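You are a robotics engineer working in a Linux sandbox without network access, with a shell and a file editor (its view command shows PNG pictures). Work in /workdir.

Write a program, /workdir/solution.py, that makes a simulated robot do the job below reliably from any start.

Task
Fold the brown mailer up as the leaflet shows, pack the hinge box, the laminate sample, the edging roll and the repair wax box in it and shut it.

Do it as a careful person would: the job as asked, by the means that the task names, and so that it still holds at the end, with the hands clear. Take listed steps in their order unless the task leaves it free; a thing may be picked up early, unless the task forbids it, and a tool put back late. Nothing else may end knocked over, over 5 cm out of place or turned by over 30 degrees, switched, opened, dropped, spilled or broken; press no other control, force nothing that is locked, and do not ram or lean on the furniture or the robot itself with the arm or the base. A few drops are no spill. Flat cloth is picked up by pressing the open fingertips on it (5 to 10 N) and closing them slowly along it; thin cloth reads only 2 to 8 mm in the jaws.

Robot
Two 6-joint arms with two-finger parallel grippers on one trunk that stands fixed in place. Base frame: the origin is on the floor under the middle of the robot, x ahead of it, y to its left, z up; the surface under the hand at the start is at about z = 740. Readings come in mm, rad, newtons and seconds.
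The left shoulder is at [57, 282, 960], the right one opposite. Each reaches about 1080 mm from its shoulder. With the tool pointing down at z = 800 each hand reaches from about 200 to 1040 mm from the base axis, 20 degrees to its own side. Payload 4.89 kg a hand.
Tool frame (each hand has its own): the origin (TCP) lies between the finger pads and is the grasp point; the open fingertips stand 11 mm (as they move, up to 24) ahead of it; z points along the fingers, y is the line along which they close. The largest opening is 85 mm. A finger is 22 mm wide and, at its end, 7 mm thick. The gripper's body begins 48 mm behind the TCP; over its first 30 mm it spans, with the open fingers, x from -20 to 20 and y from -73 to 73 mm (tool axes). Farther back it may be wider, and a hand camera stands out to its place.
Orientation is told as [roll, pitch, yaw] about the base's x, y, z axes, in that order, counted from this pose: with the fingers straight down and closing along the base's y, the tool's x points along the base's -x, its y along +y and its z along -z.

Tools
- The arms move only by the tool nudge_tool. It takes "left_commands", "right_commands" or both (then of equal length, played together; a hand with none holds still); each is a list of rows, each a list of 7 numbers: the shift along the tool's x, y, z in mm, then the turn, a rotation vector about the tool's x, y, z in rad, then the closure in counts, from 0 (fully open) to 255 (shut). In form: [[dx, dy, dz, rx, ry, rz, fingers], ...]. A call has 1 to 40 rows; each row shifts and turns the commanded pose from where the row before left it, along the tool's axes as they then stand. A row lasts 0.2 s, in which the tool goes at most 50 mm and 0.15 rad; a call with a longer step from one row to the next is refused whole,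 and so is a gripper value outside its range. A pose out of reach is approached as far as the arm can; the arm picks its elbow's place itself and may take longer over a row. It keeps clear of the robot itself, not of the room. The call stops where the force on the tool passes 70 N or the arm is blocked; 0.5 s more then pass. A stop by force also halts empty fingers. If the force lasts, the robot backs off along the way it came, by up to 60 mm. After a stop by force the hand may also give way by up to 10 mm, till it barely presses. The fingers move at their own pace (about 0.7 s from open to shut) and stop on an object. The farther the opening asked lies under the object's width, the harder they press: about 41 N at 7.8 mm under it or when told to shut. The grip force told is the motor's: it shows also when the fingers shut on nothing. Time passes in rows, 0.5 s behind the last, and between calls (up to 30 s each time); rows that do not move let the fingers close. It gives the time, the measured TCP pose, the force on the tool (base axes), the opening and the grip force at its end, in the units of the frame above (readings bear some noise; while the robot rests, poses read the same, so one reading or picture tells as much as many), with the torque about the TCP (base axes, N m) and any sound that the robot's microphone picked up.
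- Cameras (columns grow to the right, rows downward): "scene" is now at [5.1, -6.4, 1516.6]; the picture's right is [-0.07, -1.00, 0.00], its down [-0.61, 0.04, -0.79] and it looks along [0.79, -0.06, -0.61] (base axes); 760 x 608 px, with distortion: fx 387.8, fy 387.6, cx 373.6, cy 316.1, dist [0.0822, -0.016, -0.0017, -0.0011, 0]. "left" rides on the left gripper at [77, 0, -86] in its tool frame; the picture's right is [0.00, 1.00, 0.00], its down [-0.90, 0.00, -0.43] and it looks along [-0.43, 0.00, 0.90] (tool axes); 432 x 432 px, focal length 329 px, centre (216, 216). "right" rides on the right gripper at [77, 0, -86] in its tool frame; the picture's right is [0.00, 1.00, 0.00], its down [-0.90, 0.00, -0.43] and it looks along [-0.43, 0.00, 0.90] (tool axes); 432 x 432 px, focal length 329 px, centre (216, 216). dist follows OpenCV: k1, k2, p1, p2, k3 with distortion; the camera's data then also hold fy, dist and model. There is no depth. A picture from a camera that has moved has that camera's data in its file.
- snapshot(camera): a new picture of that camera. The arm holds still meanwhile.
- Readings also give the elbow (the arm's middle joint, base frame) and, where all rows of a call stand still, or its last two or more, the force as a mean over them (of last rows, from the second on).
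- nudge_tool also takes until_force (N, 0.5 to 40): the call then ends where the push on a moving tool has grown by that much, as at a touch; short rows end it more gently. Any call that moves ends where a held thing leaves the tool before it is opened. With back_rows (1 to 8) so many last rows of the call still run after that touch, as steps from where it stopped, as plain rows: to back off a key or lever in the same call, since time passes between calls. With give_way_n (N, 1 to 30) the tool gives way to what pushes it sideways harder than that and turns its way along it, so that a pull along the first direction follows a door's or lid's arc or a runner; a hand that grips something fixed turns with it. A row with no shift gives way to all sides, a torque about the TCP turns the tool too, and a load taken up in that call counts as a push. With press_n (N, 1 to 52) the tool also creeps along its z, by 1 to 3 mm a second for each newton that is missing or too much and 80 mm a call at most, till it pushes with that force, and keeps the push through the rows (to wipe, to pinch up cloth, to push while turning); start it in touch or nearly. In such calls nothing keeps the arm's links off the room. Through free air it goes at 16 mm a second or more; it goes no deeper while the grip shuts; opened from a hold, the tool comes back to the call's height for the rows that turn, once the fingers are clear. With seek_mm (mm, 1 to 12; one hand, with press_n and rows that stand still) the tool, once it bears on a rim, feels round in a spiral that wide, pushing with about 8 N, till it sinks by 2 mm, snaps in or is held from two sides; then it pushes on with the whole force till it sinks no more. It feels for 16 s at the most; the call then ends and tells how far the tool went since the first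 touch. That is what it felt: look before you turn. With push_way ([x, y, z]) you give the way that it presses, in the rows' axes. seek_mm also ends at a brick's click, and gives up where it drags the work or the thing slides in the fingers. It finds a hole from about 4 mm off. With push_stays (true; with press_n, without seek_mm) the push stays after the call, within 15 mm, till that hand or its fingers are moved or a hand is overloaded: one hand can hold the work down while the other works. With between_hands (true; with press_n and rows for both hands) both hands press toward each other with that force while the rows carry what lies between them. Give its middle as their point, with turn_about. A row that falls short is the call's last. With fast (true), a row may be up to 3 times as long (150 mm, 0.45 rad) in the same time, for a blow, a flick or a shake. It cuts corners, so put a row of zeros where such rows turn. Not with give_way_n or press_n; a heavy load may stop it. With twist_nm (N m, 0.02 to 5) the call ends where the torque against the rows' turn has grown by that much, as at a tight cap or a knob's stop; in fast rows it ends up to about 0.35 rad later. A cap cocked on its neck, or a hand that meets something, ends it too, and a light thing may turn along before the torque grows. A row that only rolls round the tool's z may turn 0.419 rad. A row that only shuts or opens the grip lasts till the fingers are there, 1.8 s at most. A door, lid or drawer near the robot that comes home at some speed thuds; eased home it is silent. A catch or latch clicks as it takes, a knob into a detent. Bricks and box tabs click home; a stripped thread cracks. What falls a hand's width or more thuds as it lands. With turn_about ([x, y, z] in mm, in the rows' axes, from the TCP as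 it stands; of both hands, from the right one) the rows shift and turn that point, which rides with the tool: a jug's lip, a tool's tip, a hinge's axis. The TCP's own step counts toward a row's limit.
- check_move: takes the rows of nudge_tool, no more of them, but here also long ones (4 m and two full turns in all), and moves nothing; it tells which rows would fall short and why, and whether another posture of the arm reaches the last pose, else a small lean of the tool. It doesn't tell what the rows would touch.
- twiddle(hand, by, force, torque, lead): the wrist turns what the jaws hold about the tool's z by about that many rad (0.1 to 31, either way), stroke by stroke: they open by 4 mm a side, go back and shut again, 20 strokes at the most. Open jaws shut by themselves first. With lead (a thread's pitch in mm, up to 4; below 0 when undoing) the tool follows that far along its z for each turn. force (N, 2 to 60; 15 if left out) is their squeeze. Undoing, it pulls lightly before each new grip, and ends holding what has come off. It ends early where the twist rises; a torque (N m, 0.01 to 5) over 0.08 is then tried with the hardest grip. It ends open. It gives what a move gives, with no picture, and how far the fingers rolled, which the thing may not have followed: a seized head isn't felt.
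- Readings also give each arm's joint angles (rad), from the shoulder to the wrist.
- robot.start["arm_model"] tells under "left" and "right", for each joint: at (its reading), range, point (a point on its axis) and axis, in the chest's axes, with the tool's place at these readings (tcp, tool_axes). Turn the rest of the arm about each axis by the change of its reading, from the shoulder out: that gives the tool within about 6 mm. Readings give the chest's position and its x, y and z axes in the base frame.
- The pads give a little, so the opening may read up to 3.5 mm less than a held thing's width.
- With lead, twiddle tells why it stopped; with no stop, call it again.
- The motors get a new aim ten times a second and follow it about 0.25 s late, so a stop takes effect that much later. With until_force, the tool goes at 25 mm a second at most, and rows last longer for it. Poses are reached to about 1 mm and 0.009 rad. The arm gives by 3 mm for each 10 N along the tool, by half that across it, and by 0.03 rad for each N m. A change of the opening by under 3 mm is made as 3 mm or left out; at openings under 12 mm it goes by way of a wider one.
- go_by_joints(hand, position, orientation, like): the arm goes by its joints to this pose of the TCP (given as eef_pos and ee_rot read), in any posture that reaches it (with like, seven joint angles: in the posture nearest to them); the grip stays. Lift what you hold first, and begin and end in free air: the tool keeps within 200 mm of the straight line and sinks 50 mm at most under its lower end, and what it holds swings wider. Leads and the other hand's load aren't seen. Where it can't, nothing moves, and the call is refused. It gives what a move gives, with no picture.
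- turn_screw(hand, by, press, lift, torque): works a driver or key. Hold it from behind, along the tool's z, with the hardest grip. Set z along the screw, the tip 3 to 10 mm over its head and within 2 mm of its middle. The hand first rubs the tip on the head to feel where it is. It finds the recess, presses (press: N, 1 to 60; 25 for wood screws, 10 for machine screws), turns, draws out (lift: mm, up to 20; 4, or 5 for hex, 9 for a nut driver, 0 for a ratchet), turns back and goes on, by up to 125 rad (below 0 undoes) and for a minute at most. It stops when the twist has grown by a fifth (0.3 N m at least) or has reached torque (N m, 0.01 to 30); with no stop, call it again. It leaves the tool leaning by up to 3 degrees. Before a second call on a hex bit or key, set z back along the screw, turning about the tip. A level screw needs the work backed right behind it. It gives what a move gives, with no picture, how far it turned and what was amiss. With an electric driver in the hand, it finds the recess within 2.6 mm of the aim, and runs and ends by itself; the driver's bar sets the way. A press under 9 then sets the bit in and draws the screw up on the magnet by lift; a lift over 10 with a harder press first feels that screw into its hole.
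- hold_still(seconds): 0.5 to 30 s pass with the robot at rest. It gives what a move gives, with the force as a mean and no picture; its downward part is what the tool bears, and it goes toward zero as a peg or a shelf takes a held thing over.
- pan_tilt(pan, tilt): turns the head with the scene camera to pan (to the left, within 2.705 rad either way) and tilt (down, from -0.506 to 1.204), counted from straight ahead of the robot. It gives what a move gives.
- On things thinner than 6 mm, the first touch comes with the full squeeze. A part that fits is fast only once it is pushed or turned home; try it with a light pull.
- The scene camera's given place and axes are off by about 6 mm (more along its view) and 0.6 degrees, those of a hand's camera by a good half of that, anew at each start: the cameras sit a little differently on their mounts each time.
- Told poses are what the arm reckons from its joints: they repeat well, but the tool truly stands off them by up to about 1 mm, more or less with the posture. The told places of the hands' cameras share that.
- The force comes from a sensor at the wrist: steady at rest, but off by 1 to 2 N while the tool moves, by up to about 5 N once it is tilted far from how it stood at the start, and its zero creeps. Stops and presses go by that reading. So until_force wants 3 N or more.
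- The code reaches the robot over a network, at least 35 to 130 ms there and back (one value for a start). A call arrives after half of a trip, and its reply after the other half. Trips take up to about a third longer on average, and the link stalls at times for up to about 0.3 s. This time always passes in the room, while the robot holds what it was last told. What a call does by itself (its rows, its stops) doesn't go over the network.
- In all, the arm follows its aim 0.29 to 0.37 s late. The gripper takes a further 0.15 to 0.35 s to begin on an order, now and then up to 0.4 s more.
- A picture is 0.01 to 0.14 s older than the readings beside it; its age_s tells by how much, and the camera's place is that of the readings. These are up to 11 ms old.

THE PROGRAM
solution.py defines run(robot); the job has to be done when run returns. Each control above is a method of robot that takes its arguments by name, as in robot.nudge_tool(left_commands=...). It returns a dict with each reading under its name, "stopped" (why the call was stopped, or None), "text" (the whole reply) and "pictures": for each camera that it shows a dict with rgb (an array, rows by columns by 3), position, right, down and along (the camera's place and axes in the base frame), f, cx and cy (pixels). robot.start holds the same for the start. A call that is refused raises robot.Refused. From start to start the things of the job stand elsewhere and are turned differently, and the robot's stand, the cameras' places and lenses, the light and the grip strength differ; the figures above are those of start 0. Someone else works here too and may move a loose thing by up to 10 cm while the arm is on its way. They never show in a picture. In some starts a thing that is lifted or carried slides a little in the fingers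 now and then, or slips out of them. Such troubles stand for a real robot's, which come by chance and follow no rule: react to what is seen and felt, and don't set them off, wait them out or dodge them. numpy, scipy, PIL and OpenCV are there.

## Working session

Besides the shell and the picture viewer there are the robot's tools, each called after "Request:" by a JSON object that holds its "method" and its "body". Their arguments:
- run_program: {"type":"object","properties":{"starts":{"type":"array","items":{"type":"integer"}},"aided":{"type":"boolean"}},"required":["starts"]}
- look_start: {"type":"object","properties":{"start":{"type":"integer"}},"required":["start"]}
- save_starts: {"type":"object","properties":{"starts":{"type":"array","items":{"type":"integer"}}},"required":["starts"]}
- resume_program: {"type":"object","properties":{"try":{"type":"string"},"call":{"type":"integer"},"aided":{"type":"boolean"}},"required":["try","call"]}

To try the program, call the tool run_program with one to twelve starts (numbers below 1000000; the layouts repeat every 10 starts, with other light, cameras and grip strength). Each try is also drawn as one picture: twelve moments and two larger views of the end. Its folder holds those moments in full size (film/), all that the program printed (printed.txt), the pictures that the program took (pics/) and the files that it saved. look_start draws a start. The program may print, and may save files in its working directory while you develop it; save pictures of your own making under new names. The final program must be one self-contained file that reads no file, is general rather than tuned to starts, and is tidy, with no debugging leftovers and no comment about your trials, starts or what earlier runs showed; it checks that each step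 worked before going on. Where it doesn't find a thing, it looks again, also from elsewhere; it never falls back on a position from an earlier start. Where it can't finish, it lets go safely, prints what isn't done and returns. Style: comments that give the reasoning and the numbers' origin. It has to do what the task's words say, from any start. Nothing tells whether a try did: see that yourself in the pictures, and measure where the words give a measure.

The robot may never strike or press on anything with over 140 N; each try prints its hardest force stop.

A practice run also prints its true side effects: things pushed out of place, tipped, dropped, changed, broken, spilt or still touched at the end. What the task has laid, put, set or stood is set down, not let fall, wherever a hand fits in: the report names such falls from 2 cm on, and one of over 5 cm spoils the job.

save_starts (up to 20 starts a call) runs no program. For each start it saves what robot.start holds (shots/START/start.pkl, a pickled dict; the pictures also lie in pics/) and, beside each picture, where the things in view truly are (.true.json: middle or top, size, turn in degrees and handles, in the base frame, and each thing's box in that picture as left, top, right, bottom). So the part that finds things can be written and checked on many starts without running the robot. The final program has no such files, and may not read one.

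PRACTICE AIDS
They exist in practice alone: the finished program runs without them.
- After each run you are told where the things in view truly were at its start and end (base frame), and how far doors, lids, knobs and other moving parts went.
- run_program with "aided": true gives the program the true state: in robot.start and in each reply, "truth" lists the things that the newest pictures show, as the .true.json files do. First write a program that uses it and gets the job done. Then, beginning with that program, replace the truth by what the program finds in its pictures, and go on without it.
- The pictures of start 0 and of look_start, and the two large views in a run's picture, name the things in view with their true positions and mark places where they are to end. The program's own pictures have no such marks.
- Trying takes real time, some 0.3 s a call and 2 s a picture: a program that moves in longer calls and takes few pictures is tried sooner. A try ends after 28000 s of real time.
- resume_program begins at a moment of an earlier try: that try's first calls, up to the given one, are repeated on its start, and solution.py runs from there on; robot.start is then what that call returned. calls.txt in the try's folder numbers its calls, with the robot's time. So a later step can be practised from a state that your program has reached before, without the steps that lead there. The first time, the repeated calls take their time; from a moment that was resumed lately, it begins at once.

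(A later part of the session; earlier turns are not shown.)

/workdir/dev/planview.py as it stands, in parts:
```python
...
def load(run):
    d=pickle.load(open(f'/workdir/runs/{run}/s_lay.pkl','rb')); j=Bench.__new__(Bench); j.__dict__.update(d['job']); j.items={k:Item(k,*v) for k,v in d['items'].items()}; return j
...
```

```bash
cd /workdir && cat src/e_lay.py
```

```text
# ---------------------------------------------------------------- finding and laying out

ROOM = Frame(0, 0, 0)
# Each hand packs one of the large things and one of the small. The wax box is gripped along its
# length (axis 0), so that the gripper's wide body lies along the tray's.
LARGE, SMALL = ('hinge box', 'laminate sample'), (WAX, ROLL)
PACK_AXIS = {**dict.fromkeys(LARGE, 1), **dict.fromkeys(SMALL, 0)}
BLANK_POINTS = np.vstack([rim[::3, 0] for rim in MAILER.rims.values()])
PIVOT = 40 * V      # every point 105 mm from here lies on card, however the blank is turned


def pivot_pose(frame):
    return np.array([*frame.world(PIVOT)[:2], frame.yaw])


def swept(way):
    """Points that the flat blank covers at poses along a way of (pivot x, pivot y, turn)."""
    poses = [a + (b - a) * t for a, b in zip(way, way[1:])
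             for t in np.linspace(0, 1, 2 + int(max(norm((b - a)[:2]) / 20, abs(b - a)[2] / 6)))]
    return np.array([Frame(*pose).world(BLANK_POINTS - PIVOT) for pose in poses])


class Bench:
    """What is known of the table and the things on it, and the handling of loose things."""

    def __init__(self, robot):
        self.robot, self.arms = robot, Arms(robot)
        # Blur moves an edge between card and table 0.75 pixels toward the darker card.
        self.state = {(camera, 'blur'): -0.75 for camera in ('left', 'right', 'scene')}
        self.grey, self.items, self.sides, self.table, self.others = {}, {}, {}, None, None

    @property
    def frame(self):
        return box_frame(self.state)

    @property
    def workplace(self):
        """The front wall overhangs the table, so that a finger can get under it."""
        return Frame(self.table[0] + 40, self.table[1], -90)

    def view(self, s=0):
        camera = SIDE.get(s, 'scene')
        picture = self.robot.snapshot(camera=camera)['pictures'][camera]
        view = View(camera, picture, self.arms.read(s, 'finger_gap') if s else 0)
        if camera not in self.grey:
            self.grey[camera] = table_grey(view)
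        return view.balance(self.grey[camera])

    def overview(self, s, apart=290, lean=10):
        middle = self.table[1] if self.table else 0
        return np.array([600, middle - s * apart, 1150]), ori(180, lean, 180), FULL_GAP

    def locate_blank(self):
        """Coarsely in the scene picture, then exactly in those of the hands. Returns the views."""
        for head in (None, (0, 0.7), (-0.3, 0.8), (0.3, 0.8)):
            self.arms.both({s: [self.overview(s, 340 if head else 290)] for s in SIDE}, rest=1)
            if head:
                self.robot.pan_tilt(pan=head[0], tilt=head[1])
            views = [self.view(s) for s in (0, 1, -1)]
            try:
                table = self.table or find_table(views[0], self.state)
            except Trouble:
                continue
            pose, match = find_blank(views[0], self.state, table)
            state, agree = fit(MAILER, views[1:], {**self.state, **pose},
                               {'x': 20, 'y': 20, 'yaw': 5}, (24, 16, 10, 6, 4, 3))
            if match > 0.55 and agree > 60:
                self.state, self.table = state, table
                return views
        raise Trouble('the flat mailer was not found')

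    def measure_edge(self, views):
        edge, middle = self.table
        lines = grid(np.arange(edge + 45, edge - 45, -1.0), middle + np.arange(-500, 500, 8.0))
        self.table = (float(np.mean([grey_end(view, self.state, lines.swapaxes(0, 1))[0]
                                     for view in views])), middle)

    def survey(self):
        scene, *views = self.locate_blank()
        self.calibrate()
        # The blank, now well placed, shows how the scene camera is off.
        self.state = fit(MAILER, [scene], self.state, camera_spread('scene', 6, 0.6),
                         (10, 6, 3, 2, 2))[0]
        self.table = find_table(scene, self.state)
        self.measure_edge(views)
        for name in sorted(ITEMS, key=lambda name: name != ROLL):
            self.items[name] = self.spot(name, views) or self.search(name)
        for pair in (LARGE, SMALL):
            self.sides.update(zip(sorted(pair, key=lambda name: self.items[name].xy[1]), (1, -1)))
        # Whatever else is brown on the table is the leaflet's pictures.
        points = grid(self.table[0] + np.arange(0, 600, 4), self.table[1] + np.arange(-600, 600, 4))
        pixels = scene.project(points, self.state)
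        blank = cv2.dilate(MAILER.mask(scene, self.state), np.ones((13, 13)))
        brown = (sample(scene.warm, pixels) > 0.25) & (sample(blank, pixels) == 0)
        brown = cv2.erode(np.uint8(brown & on_table(points, self.table, 30)), np.ones((3, 3))) > 0
        for item in self.items.values():
            brown &= item.distance(points) > 35
        self.others = cKDTree(np.vstack([points[brown], 9999 * W]))

    def spot(self, name, views, misfit=5.0, floor=0, sizes=None):
        """The item as these views show it over the table, or None."""
        def allowed(point):
            twin = [item for other, item in self.items.items()
                    if other != name and ITEMS[other][0] == ITEMS[name][0]]
            return on_table(point, self.table, 5) and all(t.distance(point) > 0 for t in twin)

        found = [find_item(view, self.state, name, allowed, floor, sizes) for view in views]
        found = [item for item in found if item and item.misfit < misfit]
        return min(found, key=lambda item: item.misfit, default=None)

    def search(self, name, hands=(1, -1)):
        """Looks for an item from several places high over the table."""
        for apart, lean in ((290, 10), (160, 20), (400, 0)):
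            self.arms.both({s: [self.overview(s, apart, lean)] for s in hands}, rest=1)
            item = self.spot(name, [self.view(s) for s in hands])
            if item:
                return item
        item = self.spot(name, [self.view()])
        if not item:
            raise Trouble(f'the {name} was not found')
        return item

    def calibrate(self):
        """A hand camera's offset turns with the hand and the blank does not, so views of the
        blank from three sides part the two."""
        y = np.clip(self.frame.world(PIVOT)[1], self.table[1] - 60, self.table[1] + 60)
        F, views = Frame(self.workplace.x, y, -90), []
        for u, v, w, camera in ((190, 70, 250, -165), (190, 90, 230, -10), (170, -20, 270, -90)):
            self.arms.both({s: [F.pose((s * u, v, w), ori(az(s, camera)))] for s in SIDE}, rest=2)
            views += [self.view(s) for s in SIDE]
        spread = {'x': 10, 'y': 10, 'yaw': 2,
                  **camera_spread('left', 3, 0.3), **camera_spread('right', 3, 0.3)}
        state, agree = fit(MAILER, views, self.state, spread, (12, 8, 4, 3, 3))
        if agree < 250:
            raise Trouble('the blank is not where it was laid')
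        self.state = state

    # ------------------------------------------------------------ loose things

    def grasp(self, s, item, axes, leans, then=None):
        """The most upright grip that the hand reaches: (rotation in the room, width), or None.
        Axis 0 closes along the item's length and axis 1 along its width."""
        rivals = [other for other in self.items.values() if other.name != item.name]
        options = []
        for axis in axes:
            cameras = (180, 135, 225) if item.round else (
                180 + wrap(item.frame.yaw + 90 * (axis == 0) - 180, 180),)
            for camera, lean, back in itertools.product(cameras, leans, (0, 180)):
                R, width = ori(camera, lean, camera + back), item.size[axis]
                fingers = item.frame.o + np.outer((-1, 1), R[:, 1]) * (width / 2 + 15)
                crowded = any(other.distance(fingers).min() < 14 for other in rivals)
                # The wrist's housing, 300 mm up, stands out 180 mm to the hand's own side; past
                # the table's right end there is 45 mm of room.
                housing = item.xy[1] - 300 * R[1, 2] - 180 * s
                if (lean or not back) and housing > self.table[1] - TABLE_SIZE[1] / 2 - 35:
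                    options.append((lean + 60 * crowded + 40 * (width > 75), len(options), R, width))
        for _, _, R, width in sorted(options):
            way = [grip_pose(item.xy, w, R, width) for w in (120, 4)]
            if self.arms.reaches(s, *way, *([grip_pose(then, 4, R, width)] if then is not None else [])):
                return R, width
        return None

    def take(self, s, name, choose):
        """Grips an item and lifts it 15 mm. It is looked at from 150 and from 45 mm, since it may
        be moved meanwhile. choose(item) gives the grip; returns it, or None if there is none."""
        arms, height = self.arms, 150
        for go in range(10):
            item = self.items[name]
            grip = choose(item)
            if not grip:
                return None
            R, width = grip
            if height < 150:
                arms.move(s, grip_pose(item.xy, height, R, width), step=30, rest=2)
            else:
                arms.move(s, (*grip_pose(item.xy, height, R, width), FULL_GAP), rest=2)
            seen = self.spot(name, [self.view(s)], 3.0 if go < 4 else 5.0)
            if go >= 4 and height < 150:
                seen = seen or item     # glare can spoil the close look; the high one has to do
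            if not seen or norm(seen.xy - item.xy) > 25:
                arms.move(s, grip_pose(item.xy, 150, R, width))
                self.items[name] = seen or self.spot(name, [self.view(s)]) or self.search(name, [s])
                height = 150
                continue
            self.items[name] = seen
            if height == 150:
                height = 45
                continue
            if not seen.round:
                R = rot(W, wrap(seen.frame.yaw - item.frame.yaw, 180)) @ R
            if self.close_on(s, seen.xy, R, width, 20):
                return grip
            height = 150
        raise Trouble(f'the {name} could not be gripped')

    def close_on(self, s, xy, R, width, play, floor=0):
        """Comes down with the fingers `play` wider than the thing; returns whether it is held."""
        arms, gap = self.arms, min(FULL_GAP, width + play)
        arms.move(s, (*grip_pose(xy, floor + 32, R, width), gap), step=15)
        if not arms.move(s, grip_pose(xy, floor + 5, R, width), step=6, touch=12):
            # 6 mm under its width gives about 25 N: it holds, and spares a light carton.
            arms.move(s, gap=width - 6, rest=2)
            if arms.read(s, 'grip_force') > 8 and abs(arms.read(s, 'finger_gap') - width) < 5:
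                arms.carrying = s
                arms.move(s, grip_pose(xy, floor + 20, R, width), step=8)
                return True
            arms.move(s, gap=gap, rest=1)
        arms.lift(s, 90)
        return False

    def set_down(self, s, xy, R, width, floor=0):
        """Lowers what is held to the height at which it was taken, and lets go."""
        arms = self.arms
        arms.move(s, grip_pose(xy, floor + 27, R, width), step=15)
        arms.move(s, grip_pose(xy, floor + 4, R, width), step=5, rest=1, touch=20)
        arms.carrying = None
        arms.move(s, gap=width + 5, rest=2)
        arms.move(s, grip_pose(xy, floor + 27, R, width), step=8)

    def in_the_way(self, item, covered):
        """Of the blank, or of the hands, which fold within 250 mm to each side of it. An item
        should also lie on the side of the hand that is to pack it, and well within its reach."""
        u, v, _ = self.workplace.local(item.footprint()).T
        return (item.distance(covered).min() < 18 or (self.sides[item.name] * u).min() < 250
                or v.max() > 330)

    def free_place(self, name, covered, items):
        """Beside the workplace, where the item's hand reaches it upright; None if there is none.
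        No item reaches more than 46 mm from its middle, and fingers need 30 mm beside it."""
        s, F = self.sides[name], self.workplace
        places = F.world([(s * u, v, 0) for u in range(310, 451, 20) for v in range(20, 290, 20)])
        room = [cKDTree(covered.reshape(-1, 3)).query(places)[0] - 65,
                self.others.query(places)[0] - 130,
                *[other.distance(places) - 75 for other in items.values() if other.name != name]]
        return min(places[np.min(room, 0) > 0, :2], default=None,
                   key=lambda xy: norm(xy - F.world((s * 310, 90, 0))[:2]))

    def bring(self, name, covered):
        xy = self.free_place(name, covered, self.items)
        if xy is None:
            raise Trouble(f'there is no free place for the {name}')
        for _ in range(4):
            hand = 1 if self.items[name].xy[1] < self.table[1] else -1
            try:
                grip = self.take(hand, name, lambda it: self.grasp(hand, it, (1, 0), (0, 12, 24), xy))
                if not grip:
                    raise Trouble(f'the {name} is out of reach')
                R, width = grip
                item = self.items[name]
                # Carried 40 mm up: over the other things, with little way to fall.
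                self.arms.move(hand, *[grip_pose(p, 45, R, width) for p in (item.xy, xy)], step=25)
                self.set_down(hand, xy, R, width)
                self.items[name] = Item(name, item.size, *xy, item.frame.yaw)
                self.arms.move(hand, grip_pose(xy, 150, R, width))
                return
            except Slipped:
                self.arms.lift(hand, 110)
                self.items[name] = self.spot(name, [self.view(hand)]) or self.search(name, [hand])
        raise Trouble(f'the {name} keeps slipping')

    # ------------------------------------------------------------ laying the blank

    def plan_way(self):
        """Slides the blank straight to the workplace, or first to a place where it can be turned:
        whichever keeps it off the leaflet, overhangs least and has the fewest things in its way."""
        start, goal = pivot_pose(self.frame), pivot_pose(self.workplace)
        goal[2] = start[2] + wrap(goal[2] - start[2])
        ways = [[start, goal]]
        for x, y in itertools.product((20, 70, 120), (-120, -90, -60, -30, 0)):
            via = goal[:2] + (x, y)
            ways.append([start, np.append(via, start[2]), np.append(via, goal[2]), goal])

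        def cost(way):
            points, items, moves = swept(way), dict(self.items), 0
            for name, item in self.items.items():
                if self.in_the_way(item, points):
                    xy = self.free_place(name, points, items)
                    moves += 20 if xy is None else 1
                    items[name] = item if xy is None else Item(name, item.size, *xy, item.frame.yaw)
            # The leaflet's pictures have a white margin of up to 35 mm.
            near = np.maximum(55 - self.others.query(points)[0].min(1), 0).max()
            overhang = max(self.table[0] - points[..., 0].min() - 100, 0)
            return 30 * near + 6 * overhang + 80 * moves + 60 * len(way)

        return min(ways, key=cost)

    def slide(self, goal):
        """Two shut fingers press on the blank with about 10 N and move it, by 50 degrees at most:
        they grip card better than the table does. Returns whether that was the whole way."""
        start = pivot_pose(self.frame)
        turn = wrap(goal[2] - start[2])
        share = min(1, 50 / max(abs(turn), 1))

        def finger(s, t, w):
            middle = start[:2] + (goal - start)[:2] * share * t
            offset = rot(W, turn * share * (t - 0.5)) @ (-105 * s * V)
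            return (*ROOM.pose(np.append(middle, w) + offset, ori(180, 24, 180 + 55 * s)), 0)

        self.arms.both({s: [finger(s, 0, 100), finger(s, 0, 40), finger(s, 0, 12)] for s in SIDE})
        self.arms.both({s: [finger(s, 0, -1)] for s in SIDE}, step=4)
        self.arms.both({s: [finger(s, t / 7, -1) for t in range(8)] for s in SIDE}, step=8)
        self.arms.both({s: [finger(s, 1, 40)] for s in SIDE}, step=10)
        return share == 1

    def lay_out(self):
        way = self.plan_way()
        for _ in range(30):
            start = pivot_pose(self.frame)
            way[0] = np.append(start[:2], way[1][2] + wrap(start[2] - way[1][2]))
            covered = swept(way)
            blocking = [name for name, item in self.items.items() if self.in_the_way(item, covered)]
            miss = way[1] - way[0]
            if blocking:
                self.bring(blocking[0], covered)
            elif len(way) > 2 and norm(miss[:2]) < 15 and abs(miss[2]) < 8:
                way.pop(1)
                continue
            elif norm(miss[:2]) > 3.5 or abs(miss[2]) > 1.2:
                self.slide(way[1])
            else:
                # Here the cameras see the blank as they will see it while it is folded.
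                self.calibrate()
                scene = self.locate_blank()[0]
                self.state = fit(MAILER, [scene], self.state, camera_spread('scene', 4, 0.4),
                                 (4, 2, 2))[0]
                return
            views = self.locate_blank()[1:]
            for name, item in self.items.items():
                self.items[name] = self.spot(name, views) or item
        raise Trouble('the blank could not be laid at the edge of the table')


def camera_spread(camera, shift, turn):
    return {(camera, i): shift if i < 3 else turn for i in range(6)}


def grip_pose(xy, height, R, width):
    """Fingertips at an opening of `width` about xy, their lowest corner `height` over the table."""
    return ROOM.pose((*xy, height + 11 * abs(R[2, 0])), R, tips(width))
```

```bash
cd /workdir && cat src/g_pack.py
```

```text
# ---------------------------------------------------------------- packing
# Inside, the tray measures 190 x 125 mm. The large things go along the back wall and the small ones
# before them. The lid's wings lean in and need 10 mm along the sides; its flap needs 8 mm in front.

FLOOR = 3


def places_for(name, s):
    """Where the gripper's width lets it set a thing down, and where the thing is to end: (u, v)."""
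    if name in LARGE:
        u = s * (80 - ITEMS[name][1][0] / 2)
        return (u, 0), (u, 36)
    return ((s * 20, -20), (s * 45, -20)) if name == WAX else ((s * 33, -20),) * 2


class Packer(Tray):
    def __init__(self, robot):
        super().__init__(robot)
        self.holder, self.packed = 0, []

    def hold_rim(self, s, depth):
        """Hand s presses on the outer edge of its side wall, leaning out of the wing's way; the
        other one lets go."""
        arms, F, R = self.arms, self.frame, ori(az(s, 0), 32, az(s, -66))
        if self.holder != s:
            arms.move(s, F.pose((s * 190, -10, 150), R), F.pose((s * 115, -14, 100), R), gap=0)
            arms.move(s, F.pose((s * 110, -14, 80), R), step=15)
        arms.move(s, F.pose((s * 110, -14, 70), R),
                  F.pose((s * (110 - depth / 20), -14 - depth / 10, 70 - depth), R), step=5)
        if arms.force(s)[2] < 4:
            raise Trouble('the hand does not bear on the side wall')
        if self.holder == -s:
            self.leave_rim()
        self.holder = s

    def leave_rim(self):
        s, self.holder = self.holder, 0
        self.arms.lift(s, 20)
        self.arms.move(s, self.arms.shifted(s, self.frame.R @ (s * 60, -10, 30)))
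        self.stand_by(s)

    def beside(self, s, u=270, height=125):
        """On the way between the tray and the table, clear of the lid's wing."""
        R = self.arms.aim[s][1]
        return self.frame.pose((s * u, -12, height), self.frame.R.T @ R, tips(45))

    def placed(self, name, place):
        return Item(name, ITEMS[name][1], *self.frame.world((*place, 0))[:2], self.frame.yaw)

    def inside(self, item):
        u, v, _ = self.frame.local(item.frame.o)
        return abs(u) < 98 and abs(v) < 64

    def peer(self, s, u, v=5):
        """A picture from over the tray, or from over the table beside it."""
        self.arms.move(s, (*self.frame.pose((u, v, 120), ori(), tips(FULL_GAP)), FULL_GAP), rest=2)
        return self.view(s)

    def shove(self, s, start, end, R, gap):
        """Fingertips on the floor of the tray push a thing to its place."""
        def at(p, w):
            return (*self.frame.pose((*p, w), R, tips(gap)), gap)

        self.arms.move(s, at(start, 90), at(start, 35))
        if not self.arms.move(s, at(start, 11), step=8, touch=10):
            self.arms.move(s, at(end, 11), step=6, rest=1)
            self.arms.move(s, at(0.9 * np.array(end) + 0.1 * np.array(start), 14))
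        self.arms.lift(s, 105)

    def drag(self, s, item, xy, yaw):
        """Two fingertips press on a thing with about 10 N and move it: they grip it better than
        what it lies on does. The camera is kept off the lid and the other hand."""
        arms, F, gap = self.arms, self.frame, 26
        turn = 0 if item.round else wrap(yaw - item.frame.yaw, 180)
        camera = F.yaw + az(s, -65)
        if not item.round:
            camera += wrap(item.frame.yaw + turn / 2 + 90 - camera, 180) - turn / 2
        arms.move(s, *[(*grip_pose(item.xy, w, ori(camera), gap), gap) for w in (120, 92)])
        if arms.move(s, grip_pose(item.xy, 12, ori(camera), gap), step=8, touch=4):
            w = arms.height(s) - 3
            arms.move(s, grip_pose(item.xy, w, ori(camera), gap))
            arms.move(s, grip_pose(xy, w, ori(camera + turn), gap), step=6, rest=1)
        arms.lift(s, 120 - arms.height(s))

    def find_fallen(self, s, name):
        """Looks under the hand, in the tray, beside it and all over. It may lie on any face."""
        a, b, c = ITEMS[name][1]
        sizes = [(a, b, c), (a, c, b), (b, c, a)]
        self.arms.lift(s, max(120 - self.arms.height(s), 10))
        u, v, _ = self.frame.local(self.arms.pose(s)[0])
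        for place in ((u, v if abs(u) > 230 else 5), (s * 10, 5), (s * 190, 5), (s * 330, 40)):
            view = self.peer(s, *place)
            item = self.spot(name, [view], 8, 0, sizes)
            if item:
                self.items[name] = self.inside(item) and self.spot(name, [view], 8, FLOOR, sizes) or item
                return
        self.items[name] = self.search(name, [s])

    def free_fallen(self, s, name):
        """One move toward a fallen thing's lying where it can be gripped; False once it does."""
        F, item = self.frame, self.items[name]
        u, v, _ = F.local(item.footprint()).T
        if self.inside(item):
            goal = self.placed(name, places_for(name, s)[0])
        else:
            goal = Item(name, item.size, *F.world((s * 220, 20, 0))[:2], item.frame.yaw)
        if item.size != ITEMS[name][1]:
            across = item.frame.R[:2, 1]
            self.drag(s, item, item.xy + 32 * across * np.sign(across @ (goal.xy - item.xy)),
                      item.frame.yaw)
        elif (goal.distance(item.footprint()).max() > 7 if self.inside(item) else
              ((abs(u) < 150) & (v < 130)).any()):
            self.drag(s, item, goal.xy, goal.frame.yaw)
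        else:
            return False
        self.find_fallen(s, name)
        return True

    def put_in(self, s, name):
        """One go at getting a thing from where it lies to its place; returns whether it is there."""
        arms, F, item = self.arms, self.frame, self.items[name]
        (u, v), end = places_for(name, s)
        xy, R = F.world((u, v, 0))[:2], F.R @ ori(az(s, 0) if name in LARGE else -90)
        width = item.size[PACK_AXIS[name]]
        if self.inside(item):
            Q = R if item.round else rot(W, wrap(item.frame.yaw - F.yaw, 180)) @ R
            arms.move(s, (*grip_pose(item.xy, 100, Q, width), width + 10))
            if not self.close_on(s, item.xy, Q, width, 10, FLOOR):
                self.find_fallen(s, name)
                return False
        else:
            arms.move(s, self.beside(s))
            if not self.take(s, name, lambda it: self.grasp(s, it, [PACK_AXIS[name]], [0])):
                self.bring(name, F.world(BLANK_POINTS))
                return False
            # It travels just above the other things, and rises only to cross the wall.
            arms.move(s, arms.shifted(s, 18 * W), grip_pose(F.world((s * 230, -5, 0))[:2], 38, R, width),
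                      *[grip_pose(F.world((a, -5, 0))[:2], 90, R, width) for a in (s * 175, u)], step=35)
        self.set_down(s, xy, R, width, FLOOR)
        arms.move(s, grip_pose(xy, 90, R, width), step=25)
        if name in LARGE:
            self.shove(s, (u, -38), (u, 0.5), ori(-90, 6, 90), 15)
        elif name == WAX:
            self.shove(s, (-s * 34, v), (-s * 4.5, v), ori(-90, 12, az(s, 0)), 0)
        self.items[name] = self.placed(name, end)
        self.packed.append(name)
        return True

    def arrange(self, s):
        """Checks the things that this hand has packed, and corrects any that lies 5 mm off."""
        for _ in range(5):
            view = self.peer(s, s * 25)
            for name in (name for name in self.packed if self.sides[name] == s):
                item = self.spot(name, [view], 8, FLOOR)
                if not (item and self.inside(item)):
                    self.packed.remove(name)
                    return
                self.items[name], goal = item, self.placed(name, places_for(name, s)[1])
                if goal.distance(item.footprint()).max() > 5:
                    self.drag(s, item, goal.xy, goal.frame.yaw)
                    break
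            else:
                return

    def pack(self, name):
        s = self.sides[name]
        if self.holder != -s:
            self.hold_rim(-s, 10)
        for _ in range(12):
            try:
                if self.free_fallen(s, name) or not self.put_in(s, name):
                    continue
            except Slipped:
                print(f'The {name} slipped out of the fingers.')
            else:
                self.arrange(s)
                if name in self.packed:
                    self.arms.move(s, self.beside(s))
                    return
            self.find_fallen(s, name)
        raise Trouble(f'the {name} could not be put in')
```

```bash
cd /workdir && cat src/d_arms.py && ls runs/062_start41 runs/062_start41/pics | tail -30
```

```text
# ---------------------------------------------------------------- moving
# A hand is named by its side s: +1 right, -1 left. A waypoint is (position, rotation) of the
# TCP in the room, with the opening as a third entry where it changes.

FULL_GAP = 85.2


def ori(camera=-90, lean=0, toward=0):
    """Fingers down with the camera on the side `camera` (an azimuth, from u to v), and then the
    wrist leant toward the azimuth `toward`."""
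    x = np.array([cosd(camera), sind(camera), 0])
    return rot((-sind(toward), cosd(toward), 0), lean) @ np.stack([x, np.cross(-W, x), -W], 1)


def az(s, azimuth):
    """An azimuth given for the right hand, mirrored for the left."""
    return azimuth if s > 0 else 180 - azimuth


def tips(gap, y=0.0):
    """The fingertips in the tool frame: they swing on 56.8 mm links, from 11 to 24 mm ahead."""
    return 0, y, math.sqrt(56.8 ** 2 - (gap / 2 - 5.4) ** 2) - 32.4


def standoff(normal, R):
    """From the middle of the card to the middle of the shut 22 x 14 mm fingertips touching it."""
    return 1.5 + 11 * abs(normal @ R[:, 0]) + 7 * abs(normal @ R[:, 1])


def split(R):
    """A rotation as lean and twist. Blending these never winds the wrist the long way round."""
    axis = np.cross(W, -R[:, 2])
    lean = axis / max(norm(axis), 1e-9) * math.atan2(norm(axis), -R[2, 2])
    twist = Rotation.from_rotvec(-lean).as_matrix() @ R @ TOOL_DOWN.T
    return np.array([lean[0], lean[1], math.atan2(twist[1, 0], twist[0, 0])])


def join(a):
    return (Rotation.from_rotvec([a[0], a[1], 0])
            * Rotation.from_rotvec([0, 0, a[2]])).as_matrix() @ TOOL_DOWN


def rows_needed(a, b, step):
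    """Rows between two waypoints, at most `step` mm and 0.12 rad each (0.15 is allowed)."""
    return max(1, math.ceil(max(norm(b[0] - a[0]) / step,
                                norm(split(b[1]) - split(a[1])) / 0.1217) - 1e-6))


def blend(a, b, n):
    sa, sb = split(a[1]), split(b[1])
    return [(a[0] + (b[0] - a[0]) * t, join(sa + (sb - sa) * t), a[2] + (b[2] - a[2]) * t)
            for t in np.arange(1, n + 1) / n]


def as_rows(start, way):
    rows, (p, R) = [], start[:2]
    for q, Q, gap in way:
        turn = Rotation.from_matrix(R.T @ Q).as_rotvec()
        closure = round(min(max(255 * (1 - gap / FULL_GAP), 0), 255))
        rows.append([*map(float, R.T @ (q - p)), *map(float, turn), int(closure)])
        p, R = q, Q
    return rows


class Slipped(Trouble):
    """The thing being carried has left the fingers."""


class Arms:
    def __init__(self, robot):
        self.robot, self.last = robot, robot.start
        self.aim = {s: (*self.pose(s), self.read(s, 'finger_gap')) for s in SIDE}
        self.clicks, self.carrying = 0, None

    def read(self, s, name):
        return self.last[f'{SIDE[s]}_{name}']

    def pose(self, s):
        R = Rotation.from_euler('xyz', self.read(s, 'ee_rot')).as_matrix() @ TOOL_DOWN
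        return np.array(self.read(s, 'eef_pos'), float), R

    def force(self, s):
        return np.array(self.read(s, 'wrist_force'))

    def height(self, s):
        """Of the shut fingertips over the table."""
        p, R = self.pose(s)
        return (p + R @ tips(0))[2] - TABLE_Z

    def shifted(self, s, shift):
        return self.aim[s][0] + shift, self.aim[s][1]

    def wait(self, seconds):
        self.last = self.robot.hold_still(seconds=seconds)

    def reaches(self, s, *way):
        poses = [self.aim[s]] + [(p, R, self.aim[s][2]) for p, R in way]
        dense = [w for a, b in zip(poses, poses[1:]) for w in blend(a, b, 6)]
        reply = self.robot.check_move(**{SIDE[s] + '_commands': as_rows(self.aim[s], dense)})
        return not falls_short(reply['text'])

    def play(self, ways, **options):
        rows = {SIDE[s] + '_commands': as_rows(self.aim[s], way) for s, way in ways.items()}
        self.last = self.robot.nudge_tool(**rows, **options)
        self.clicks += self.last['text'].count('click')
        self.aim.update({s: way[-1] for s, way in ways.items()})
        stopped = self.last['stopped']
        if not stopped:
            if falls_short(self.last['text']):
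                self.aim.update({s: (*self.pose(s), self.aim[s][2]) for s in ways})
                raise Trouble('a pose is out of reach')
            return None
        # After a stop both hands' commands count from where they are, so a hand that was
        # holding the mailer down has to be told to press again.
        row = re.search(r'row (\d+)', stopped)
        row = min(int(row.group(1)) if row else 1, *map(len, ways.values())) - 1
        idle = {s: aim for s, aim in self.aim.items() if s not in ways}
        self.aim = {s: (*self.pose(s), (ways[s][row] if s in ways else idle[s])[2]) for s in SIDE}
        for s, aim in idle.items():
            if 2 < norm(aim[0] - self.aim[s][0]) < 40:
                self.play({s: blend(self.aim[s], aim, 3)})
        return row, stopped

    def both(self, ways, step=45, rest=0, touch=None):
        """Takes each hand through its waypoints, in step with the other. With `touch` (N) the
        move ends at such a push; returns whether it did."""
        dense, now = {s: [] for s in ways}, {s: self.aim[s] for s in ways}
        for i in range(max(map(len, ways.values()))):
            goal = {s: (*way[min(i, len(way) - 1)], now[s][2])[:3] for s, way in ways.items()}
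            n = max(rows_needed(now[s], goal[s], step) for s in ways)
            for s in ways:
                dense[s] += blend(now[s], goal[s], n)
            now = goal
        dense = {s: way + way[-1:] * rest for s, way in dense.items()}
        jolts = 0
        while any(dense.values()):
            stop = self.play({s: way[:40] for s, way in dense.items()},
                             **({'until_force': touch} if touch else {}))
            if self.carrying and self.read(self.carrying, 'grip_force') < 5:
                self.carrying = None
                raise Slipped('a thing slipped out of the fingers')
            if not stop:
                dense = {s: way[40:] for s, way in dense.items()}
                continue
            jolt = any(f'{SIDE[s]} hand' in stop[1] for s in SIDE if s not in ways)
            jolts += jolt
            if 'left the tool' in stop[1] or (jolt and jolts < 3):
                # Card sliding out from between the fingers, or jolting the hand that holds the
                # mailer down, is part of folding: carry on.
                n = max(rows_needed(self.aim[s], way[stop[0]], step) for s, way in dense.items())
                dense = {s: blend(self.aim[s], way[stop[0]], n) + way[stop[0] + 1:]
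                         for s, way in dense.items()}
            elif touch:
                return True
            else:
                raise Trouble('the arm was stopped: ' + stop[1])
        return False

    def move(self, s, *way, gap=None, **options):
        """One hand through its waypoints; `gap` sets its opening from the first row on."""
        if gap is not None:
            self.aim[s] = (*self.aim[s][:2], gap)
        return self.both({s: list(way) or [self.aim[s]]}, **options)

    def lift(self, s, height):
        """Eases off whatever the hand presses on, then goes straight up."""
        p, R = self.pose(s)[0], self.aim[s][1]
        self.move(s, (p + 5 * W, R), step=8)
        self.move(s, (p + height * W, R), step=40)


def falls_short(text):
    return 'out of reach' in text or 'short' in text
187_scene.json
187_scene.png
194_right.json
194_right.png
195_scene.json
195_scene.png
205_right.json
205_right.png
206_scene.json
206_scene.png
229_right.json
229_right.png
230_scene.json
230_scene.png
237_left.json
237_left.png
240_left.json
240_left.png
259_left.json
259_left.png
265_left.json
265_left.png
268_left.json
268_left.png
287_left.json
287_left.png
300_right.json
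300_right.png
303_right.json
303_right.png
```

```bash
cd /workdir && cat src/h_shut.py && cat final_run.py && cat mk
```

```text
# ---------------------------------------------------------------- shutting
# The lid turns about the top of the back wall. Its opening is counted from shut (0); left alone
# it stands at about 113 degrees.

LID_HINGE, LID_LENGTH = np.array([0, 64, 64.5]), 124.7


def lid_axes(opening):
    """Along the lid from its hinge, and out of its inner face."""
    return (np.array([0, -cosd(opening), sind(opening)]),
            np.array([0, -sind(opening), -cosd(opening)]))


def wing_fork_way(F, s, opening, angle, gap, turn=None):
    """Fingers astride a wing, coming from above and outside; they lead it by 8 degrees."""
    along, inward = lid_axes(opening)
    turn = angle + 8 * (angle > 0) if turn is None else turn
    out = s * cosd(turn) * U + sind(turn) * inward
    x, z = cosd(55) * out - sind(55) * along, -sind(55) * out - cosd(55) * along
    p = LID_HINGE + 62 * along + s * (92.2 + 24 * cosd(angle)) * U + 24 * sind(angle) * inward
    return (*F.pose(p, np.stack([x, np.cross(z, x), z], 1), tips(gap)), gap)


def wing_push_way(F, s, opening, angle, clear=0.0):
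    """Shut fingertips on the outer face of a wing."""
    along, inward = lid_axes(opening)
    R = ori(az(s, lin(angle, (30, 130), (-90, -60))), lin(angle, (30, 130), (50, 35)),
            az(s, lin(angle, (0, 60, 140), (18, 0, -55))))
    radius, normal = lin(angle, (0, 90), (41, 44)), s * sind(angle) * U - cosd(angle) * inward
    return F.pose(LID_HINGE + lin(angle, (0, 90), (52, 62)) * along
                  + s * (92.2 + radius * cosd(angle)) * U + radius * sind(angle) * inward
                  + normal * (clear + standoff(normal, R)), R)


def flap_way(F, s, opening, angle, gap, lean, radius=22):
    """Fingers astride the flap."""
    p = (LID_HINGE + LID_LENGTH * lid_axes(opening)[0] + radius * lid_axes(opening - angle)[0]
         + s * 40 * U)
    return (*F.pose(p, ori(az(s, 0), lean, -90), tips(gap)), gap)


def lid_way(F, s, opening, clear=0.0):
    """Shut fingertips on the lid's outer face."""
    along, inward = lid_axes(opening)
    R = ori(-90, lin(opening, (50, 110), (0, 12)), az(s, 0))
    return F.pose(LID_HINGE + 108 * along - inward * (clear + standoff(inward, R)) + s * 10 * U, R)


def rear_finger_way(F, s, opening, gap, lean, radius=89):
    """The rear finger of the open hand on the lid."""
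    along, inward = lid_axes(opening)
    return (*F.pose(LID_HINGE + radius * along - 1.5 * inward + s * 25 * U,
                    ori(az(s, 0), lean, -90), tips(gap, -s * gap / 2)), gap)


def tuck_way(F, s, opening, angle):
    """One fingertip on the lid and one on the flap, each 36 mm from the crease between them."""
    (along, inward), (down, inside) = lid_axes(opening), lid_axes(opening - angle)
    crease = LID_HINGE + LID_LENGTH * along + s * 25 * U
    a, b = crease - 36 * along - 1.5 * inward, crease + 36 * down - 1.5 * inside
    gap = norm(a - b)
    return (*F.pose((a + b) / 2, ori(az(s, 0), angle / 2 - opening, -90), tips(gap)), gap)


class Job(Packer):
    @property
    def opening(self):
        return 180 - self.state['back'] - self.state['lid']

    def fold_wing(self, s):
        name = SIDE[s] + ' wing'
        self.hold_rim(-s, 22)
        self.stand_by(s)
        self.look([s, 0])
        if self.state[name] < 25:
            self.turn_wing(s)
        self.push_wing(s)
        self.state.update(back=90, lid=-22)
        self.check_fold(s, name, (-10, 100), 80)

    def turn_wing(self, s):
        """A push from behind would swing the whole lid, so the wing is first turned in the fingers."""
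        arms, F = self.arms, self.frame
        p, R, gap = wing_fork_way(F, s, self.opening, 0, 70)
        arms.move(s, (F.pose((s * 230, 20, 170), ori())[0], R, gap), (p - 60 * R[:, 2], R))
        arms.move(s, (p, R), step=15)
        arms.move(s, *[wing_fork_way(F, s, b, 0, g) for b, g in ((self.opening, 40), (110, 20), (108, 8))],
                  step=10, rest=3)
        arms.move(s, *[wing_fork_way(F, s, 108, a, 8) for a in (10, 20, 35, 50, 65, 80)], step=12)
        arms.move(s, *[wing_fork_way(F, s, 110, a, g, a) for a, g in ((65, 10), (50, 20), (40, 36))],
                  step=15)
        arms.move(s, arms.shifted(s, -60 * arms.aim[s][1][:, 2]), step=20)

    def push_wing(self, s):
        """From the side, right over onto the lid."""
        arms, F = self.arms, self.frame
        p, R = wing_push_way(F, s, 118, 20, 10)
        arms.move(s, (p + F.R @ (s * 60, 0, 30), R, 0))
        arms.move(s, (p, R), step=20)
        arms.move(s, *[wing_push_way(F, s, lin(a, (30, 80, 150), (114, 106, 112)), a)
                       for a in (*range(30, 170, 15), 178)], step=10)
        arms.wait(4)
        arms.move(s, *[wing_push_way(F, s, 112, a) for a in range(160, 50, -20)], step=20)
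        arms.move(s, arms.shifted(s, F.R @ (s * 70, -20, 40)))
        self.stand_by(s)

    def fold_flap(self, s):
        """Turned between the fingers by 100 degrees, it stays at about 57."""
        if self.holder == s:
            self.hold_rim(-s, 22)
            self.look([s, 0])
        arms, F = self.arms, self.frame
        p, R, gap = flap_way(F, s, self.opening, 0, 80, 5)
        arms.move(s, F.pose((s * 200, 0, 250), ori(az(s, -45), 10, -90)), (p + 60 * W, R, gap))
        arms.move(s, (p, R), step=15)
        arms.move(s, *[flap_way(F, s, b, 0, g, 0) for b, g in ((105, 60), (98, 40), (92, 20), (90, 8))],
                  step=10, rest=3)
        angles = (10, 20, 30, 40, 55, 70, 85, 100)
        openings = np.interp(angles, (20, 100), (90, 115))
        arms.move(s, *[flap_way(F, s, b, a, 8, 98 - b + a) for a, b in zip(angles, openings)], step=12)
        arms.wait(3)
        arms.move(s, *[flap_way(F, s, 112, a, g, a - 22) for a, g in ((85, 8), (70, 10), (58, 30))],
                  step=15)
        arms.move(s, flap_way(F, s, 112, 58, 30, 36, 85), step=20)
        arms.move(s, F.pose((s * 200, 0, 230), ori(-90, 20, az(s, 0))), gap=0)
        self.stand_by(s)
        self.state['flap'] = 57
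        self.look([s, 0], {'flap': (0, 90), 'lid': (-30, 20)})
        if self.state['flap'] < 40:
            raise Trouble('the flap is not folded')

    def lower_lid(self, s):
        """Brings the wings down into the tray. One that lands on a wall is felt as a push."""
        arms, F = self.arms, self.frame
        p, R = lid_way(F, s, 122, 8)
        arms.move(s, F.pose((s * 170, 60, 200), F.R.T @ R), (p + F.R @ (s * 130, 0, 0), R), (p, R), gap=0)
        arms.move(s, *[lid_way(F, s, b) for b in (110, 100, 90, 80)], step=10)
        blocked = arms.move(s, *[lid_way(F, s, b) for b in range(70, 20, -10)], step=10, touch=8)
        if not blocked:
            arms.wait(3)
            arms.move(s, *[lid_way(F, s, b) for b in range(40, 90, 10)], step=20)
        arms.lift(s, 70)
        arms.move(s, F.pose((s * 200, 0, 230), ori(-90, 20, az(s, 0))))
        self.stand_by(s)
        self.state['lid'] = 33
        self.look([s, 0], {'lid': (-30, 60), 'flap': (0, 90)})
        if blocked:
            raise Trouble('a wing met a side wall')

    def shut(self, s):
        """Two fingertips close the angle between lid and flap while they bring the flap's edge
        down behind the front wall. Then the rear one presses the lid home."""
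        if not self.holder:
            self.hold_rim(-s, 22)
        arms, F = self.arms, self.frame
        p, R, gap = rear_finger_way(F, s, 72, 80, -12, 95)
        arms.move(s, F.pose((s * 200, 0, 230), ori(az(s, -45))), (p + 50 * W, R, gap))
        arms.move(s, (p, R), rear_finger_way(F, s, 62, 75, -14, 92), rear_finger_way(F, s, 52, 70, -16),
                  step=12)
        arms.move(s, *[tuck_way(F, s, *a) for a in ((46, 68), (42, 78), (38, 92), (34, 106), (31, 114),
                                                    (26, 116), (20, 113))], step=6)
        # The flap's edge is only 7 mm down behind the wall: it goes deeper before the fingers open.
        arms.move(s, rear_finger_way(F, s, 15, 42, 22), step=6)
        arms.move(s, rear_finger_way(F, s, 14, 60, 15), rear_finger_way(F, s, 14, 84, 10), step=10)
        # The lid sinks between the side walls, right beside the holding fingers: they leave first.
        self.leave_rim()
        arms.move(s, *[rear_finger_way(F, s, b, 84, 5) for b in (10, 5, 0, -3)], step=5)
        arms.wait(4)
        blocked = arms.force(s)[2] > 12
        arms.move(s, arms.shifted(s, 60 * W), step=10)
        # Only from low at the side does a lid that stands ajar change the mailer's outline.
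        arms.move(s, (*F.pose((s * 170, 0, 150), ori(az(s, 0), 45, az(s, 0))), FULL_GAP), rest=1)
        self.state['flap'] = 90
        self.check_fold(s, 'lid', (-30, 90), 86)
        if blocked:
            raise Trouble('the lid met something')
        self.stand_by(s)

    def let_go(self):
        """Sets down whatever is held, frees the fingers and takes both hands up."""
        arms = self.arms
        # The hand that holds the mailer down has shut fingers, and goes last.
        for s in sorted(SIDE, key=lambda s: -arms.read(s, 'finger_gap')):
            with contextlib.suppress(Trouble, self.robot.Refused):
                gap = arms.read(s, 'finger_gap')
                if s == arms.carrying:
                    arms.carrying = None
                    arms.move(s, arms.shifted(s, -arms.height(s) * W), step=6, touch=8)
                    arms.move(s, gap=gap + 8, rest=2)
                elif gap > 4:
                    arms.move(s, gap=max(gap, 70), rest=2)
                arms.lift(s, max(180 - arms.height(s), 10))

    def steps(self):
        """What is to be done, in the leaflet's order. The back wall goes up with the right hand
        under the lid; then the hands take turns, each on its own side."""
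        def packing(turn, pair):
            return lambda: self.pack(next(name for name in pair
                                          if self.sides[name] == turn * self.sides[WAX]))

        def fold(*args):
            return lambda: self.insist(*args)

        def close(step):
            # The open lid is at the end of the reach, so the nearer arm works on it.
            return lambda: self.insist(1 if self.table[1] < -25 else -1, step)

        return [
            ('find the mailer and the things', self.survey),
            ('lay the blank at the edge of the table', self.lay_out),
            ('raise the back wall', self.raise_back_wall),
            ('hold the base with the left hand', lambda: self.hold_flat(-1)),
            ('raise the front wall', fold(1, self.fold_front_wall)),
            ('fold the right back ear', fold(1, self.fold_ear, 1)),
            ('fold the right front ear', fold(1, self.fold_ear, -1)),
            ('hold the base with the right hand', lambda: self.change_hands(1)),
            ('fold the left back ear', fold(-1, self.fold_ear, 1)),
            ('fold the left front ear', fold(-1, self.fold_ear, -1)),
            ('set the long walls upright', fold(-1, self.square_walls)),
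            ('lock the left side wall', lambda: self.lock_side(-1, False)),
            ('hold the tray with the left hand', lambda: self.change_hands(-1)),
            ('bend the right wing out of the way', lambda: self.bend_wing_back(1)),
            ('lock the right side wall', lambda: self.lock_side(1, True)),
            ('pack the first thing', packing(1, LARGE)),
            ('pack the second thing', packing(1, SMALL)),
            ('pack the third thing', packing(-1, LARGE)),
            ('pack the fourth thing', packing(-1, SMALL)),
            ('fold the right wing', fold(1, self.fold_wing)),
            ('fold the left wing', fold(-1, self.fold_wing)),
            ('fold the tuck flap', close(self.fold_flap)),
            ('lower the lid', close(self.lower_lid)),
            ('tuck the flap in and shut the lid', close(self.shut)),
        ]


def run(robot):
    job = Job(robot)
    steps = job.steps()
    for done, (_, step) in enumerate(steps):
        try:
            step()
        except (Trouble, robot.Refused) as trouble:
            job.let_go()
            print(f'Stopped: {trouble}. Not done:', '; '.join(name for name, _ in steps[done:]))
            return
    print('The mailer is folded, packed and shut.')
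#!/bin/sh
cd /workdir
if [ "$1" = final ]; then cat src/*.py final_run.py > solution.py; else cat src/*.py dev/hooks.py dev/run.py | sed "s#^exec(open('/workdir/dev/resume.py').read())#@@#" | sed -e '/^@@/{r dev/resume.py' -e 'd}' > solution.py; fi
python3 -m py_compile solution.py
cat src/*.py final_run.py > /tmp/final_check.py; python3 dev/lint.py /tmp/final_check.py
```

```bash
cd /workdir && ls runs/062_start41 runs/062_start41/film; ls runs/062_start41/pics | sort -n | tail -22; sed -n 245,277p runs/062_start41/calls.txt; python3 - <<'E'
import json
for f in ['300_right','303_right']:
    d=json.load(open(f'runs/062_start41/pics/{f}.json')); print(f,{k:d[k] for k in d if k in('position','along','down')})
E
```

```text
runs/062_start41:
calls.txt
film
film.png
pics
printed.txt
solution.py

runs/062_start41/film:
00_0s.png
01_37s.png
02_61s.png
03_93s.png
04_133s.png
05_180s.png
06_215s.png
07_267s.png
08_325s.png
09_390s.png
10_439s.png
11_503s.png
206_scene.json
206_scene.png
229_right.json
229_right.png
230_scene.json
230_scene.png
237_left.json
237_left.png
240_left.json
240_left.png
259_left.json
259_left.png
265_left.json
265_left.png
268_left.json
268_left.png
287_left.json
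287_left.png
300_right.json
300_right.png
303_right.json
303_right.png
245 458.5 s nudge_tool
246 460.4 s nudge_tool
247 461.8 s nudge_tool
248 463.1 s nudge_tool
249 464.6 s nudge_tool
250 466.3 s nudge_tool
251 468.2 s nudge_tool
252 469.1 s nudge_tool
253 470.1 s nudge_tool
254 471.4 s nudge_tool
255 472.9 s nudge_tool
256 472.9 s snapshot
257 474.9 s nudge_tool
258 479.1 s nudge_tool
259 480.2 s nudge_tool
260 481.9 s nudge_tool
261 482.8 s nudge_tool
262 483.7 s nudge_tool
263 484.9 s nudge_tool
264 488.6 s nudge_tool
265 489.7 s nudge_tool
266 489.8 s check_move
267 493.6 s nudge_tool
268 493.7 s snapshot
269 493.8 s check_move
270 495.7 s nudge_tool
271 495.8 s snapshot
272 497.3 s nudge_tool
273 498.6 s nudge_tool
274 499.5 s nudge_tool
275 500.4 s nudge_tool
276 501.6 s nudge_tool
277 502.9 s nudge_tool
300_right {'position': [962.5, -483.8, 993.3], 'down': [0.0404, 0.902, 0.4297], 'along': [0.0267, 0.429, -0.9029]}
303_right {'position': [966.4, -486.3, 888.7], 'down': [0.0518, 0.9013, 0.4302], 'along': [0.0233, 0.4296, -0.9027]}
```

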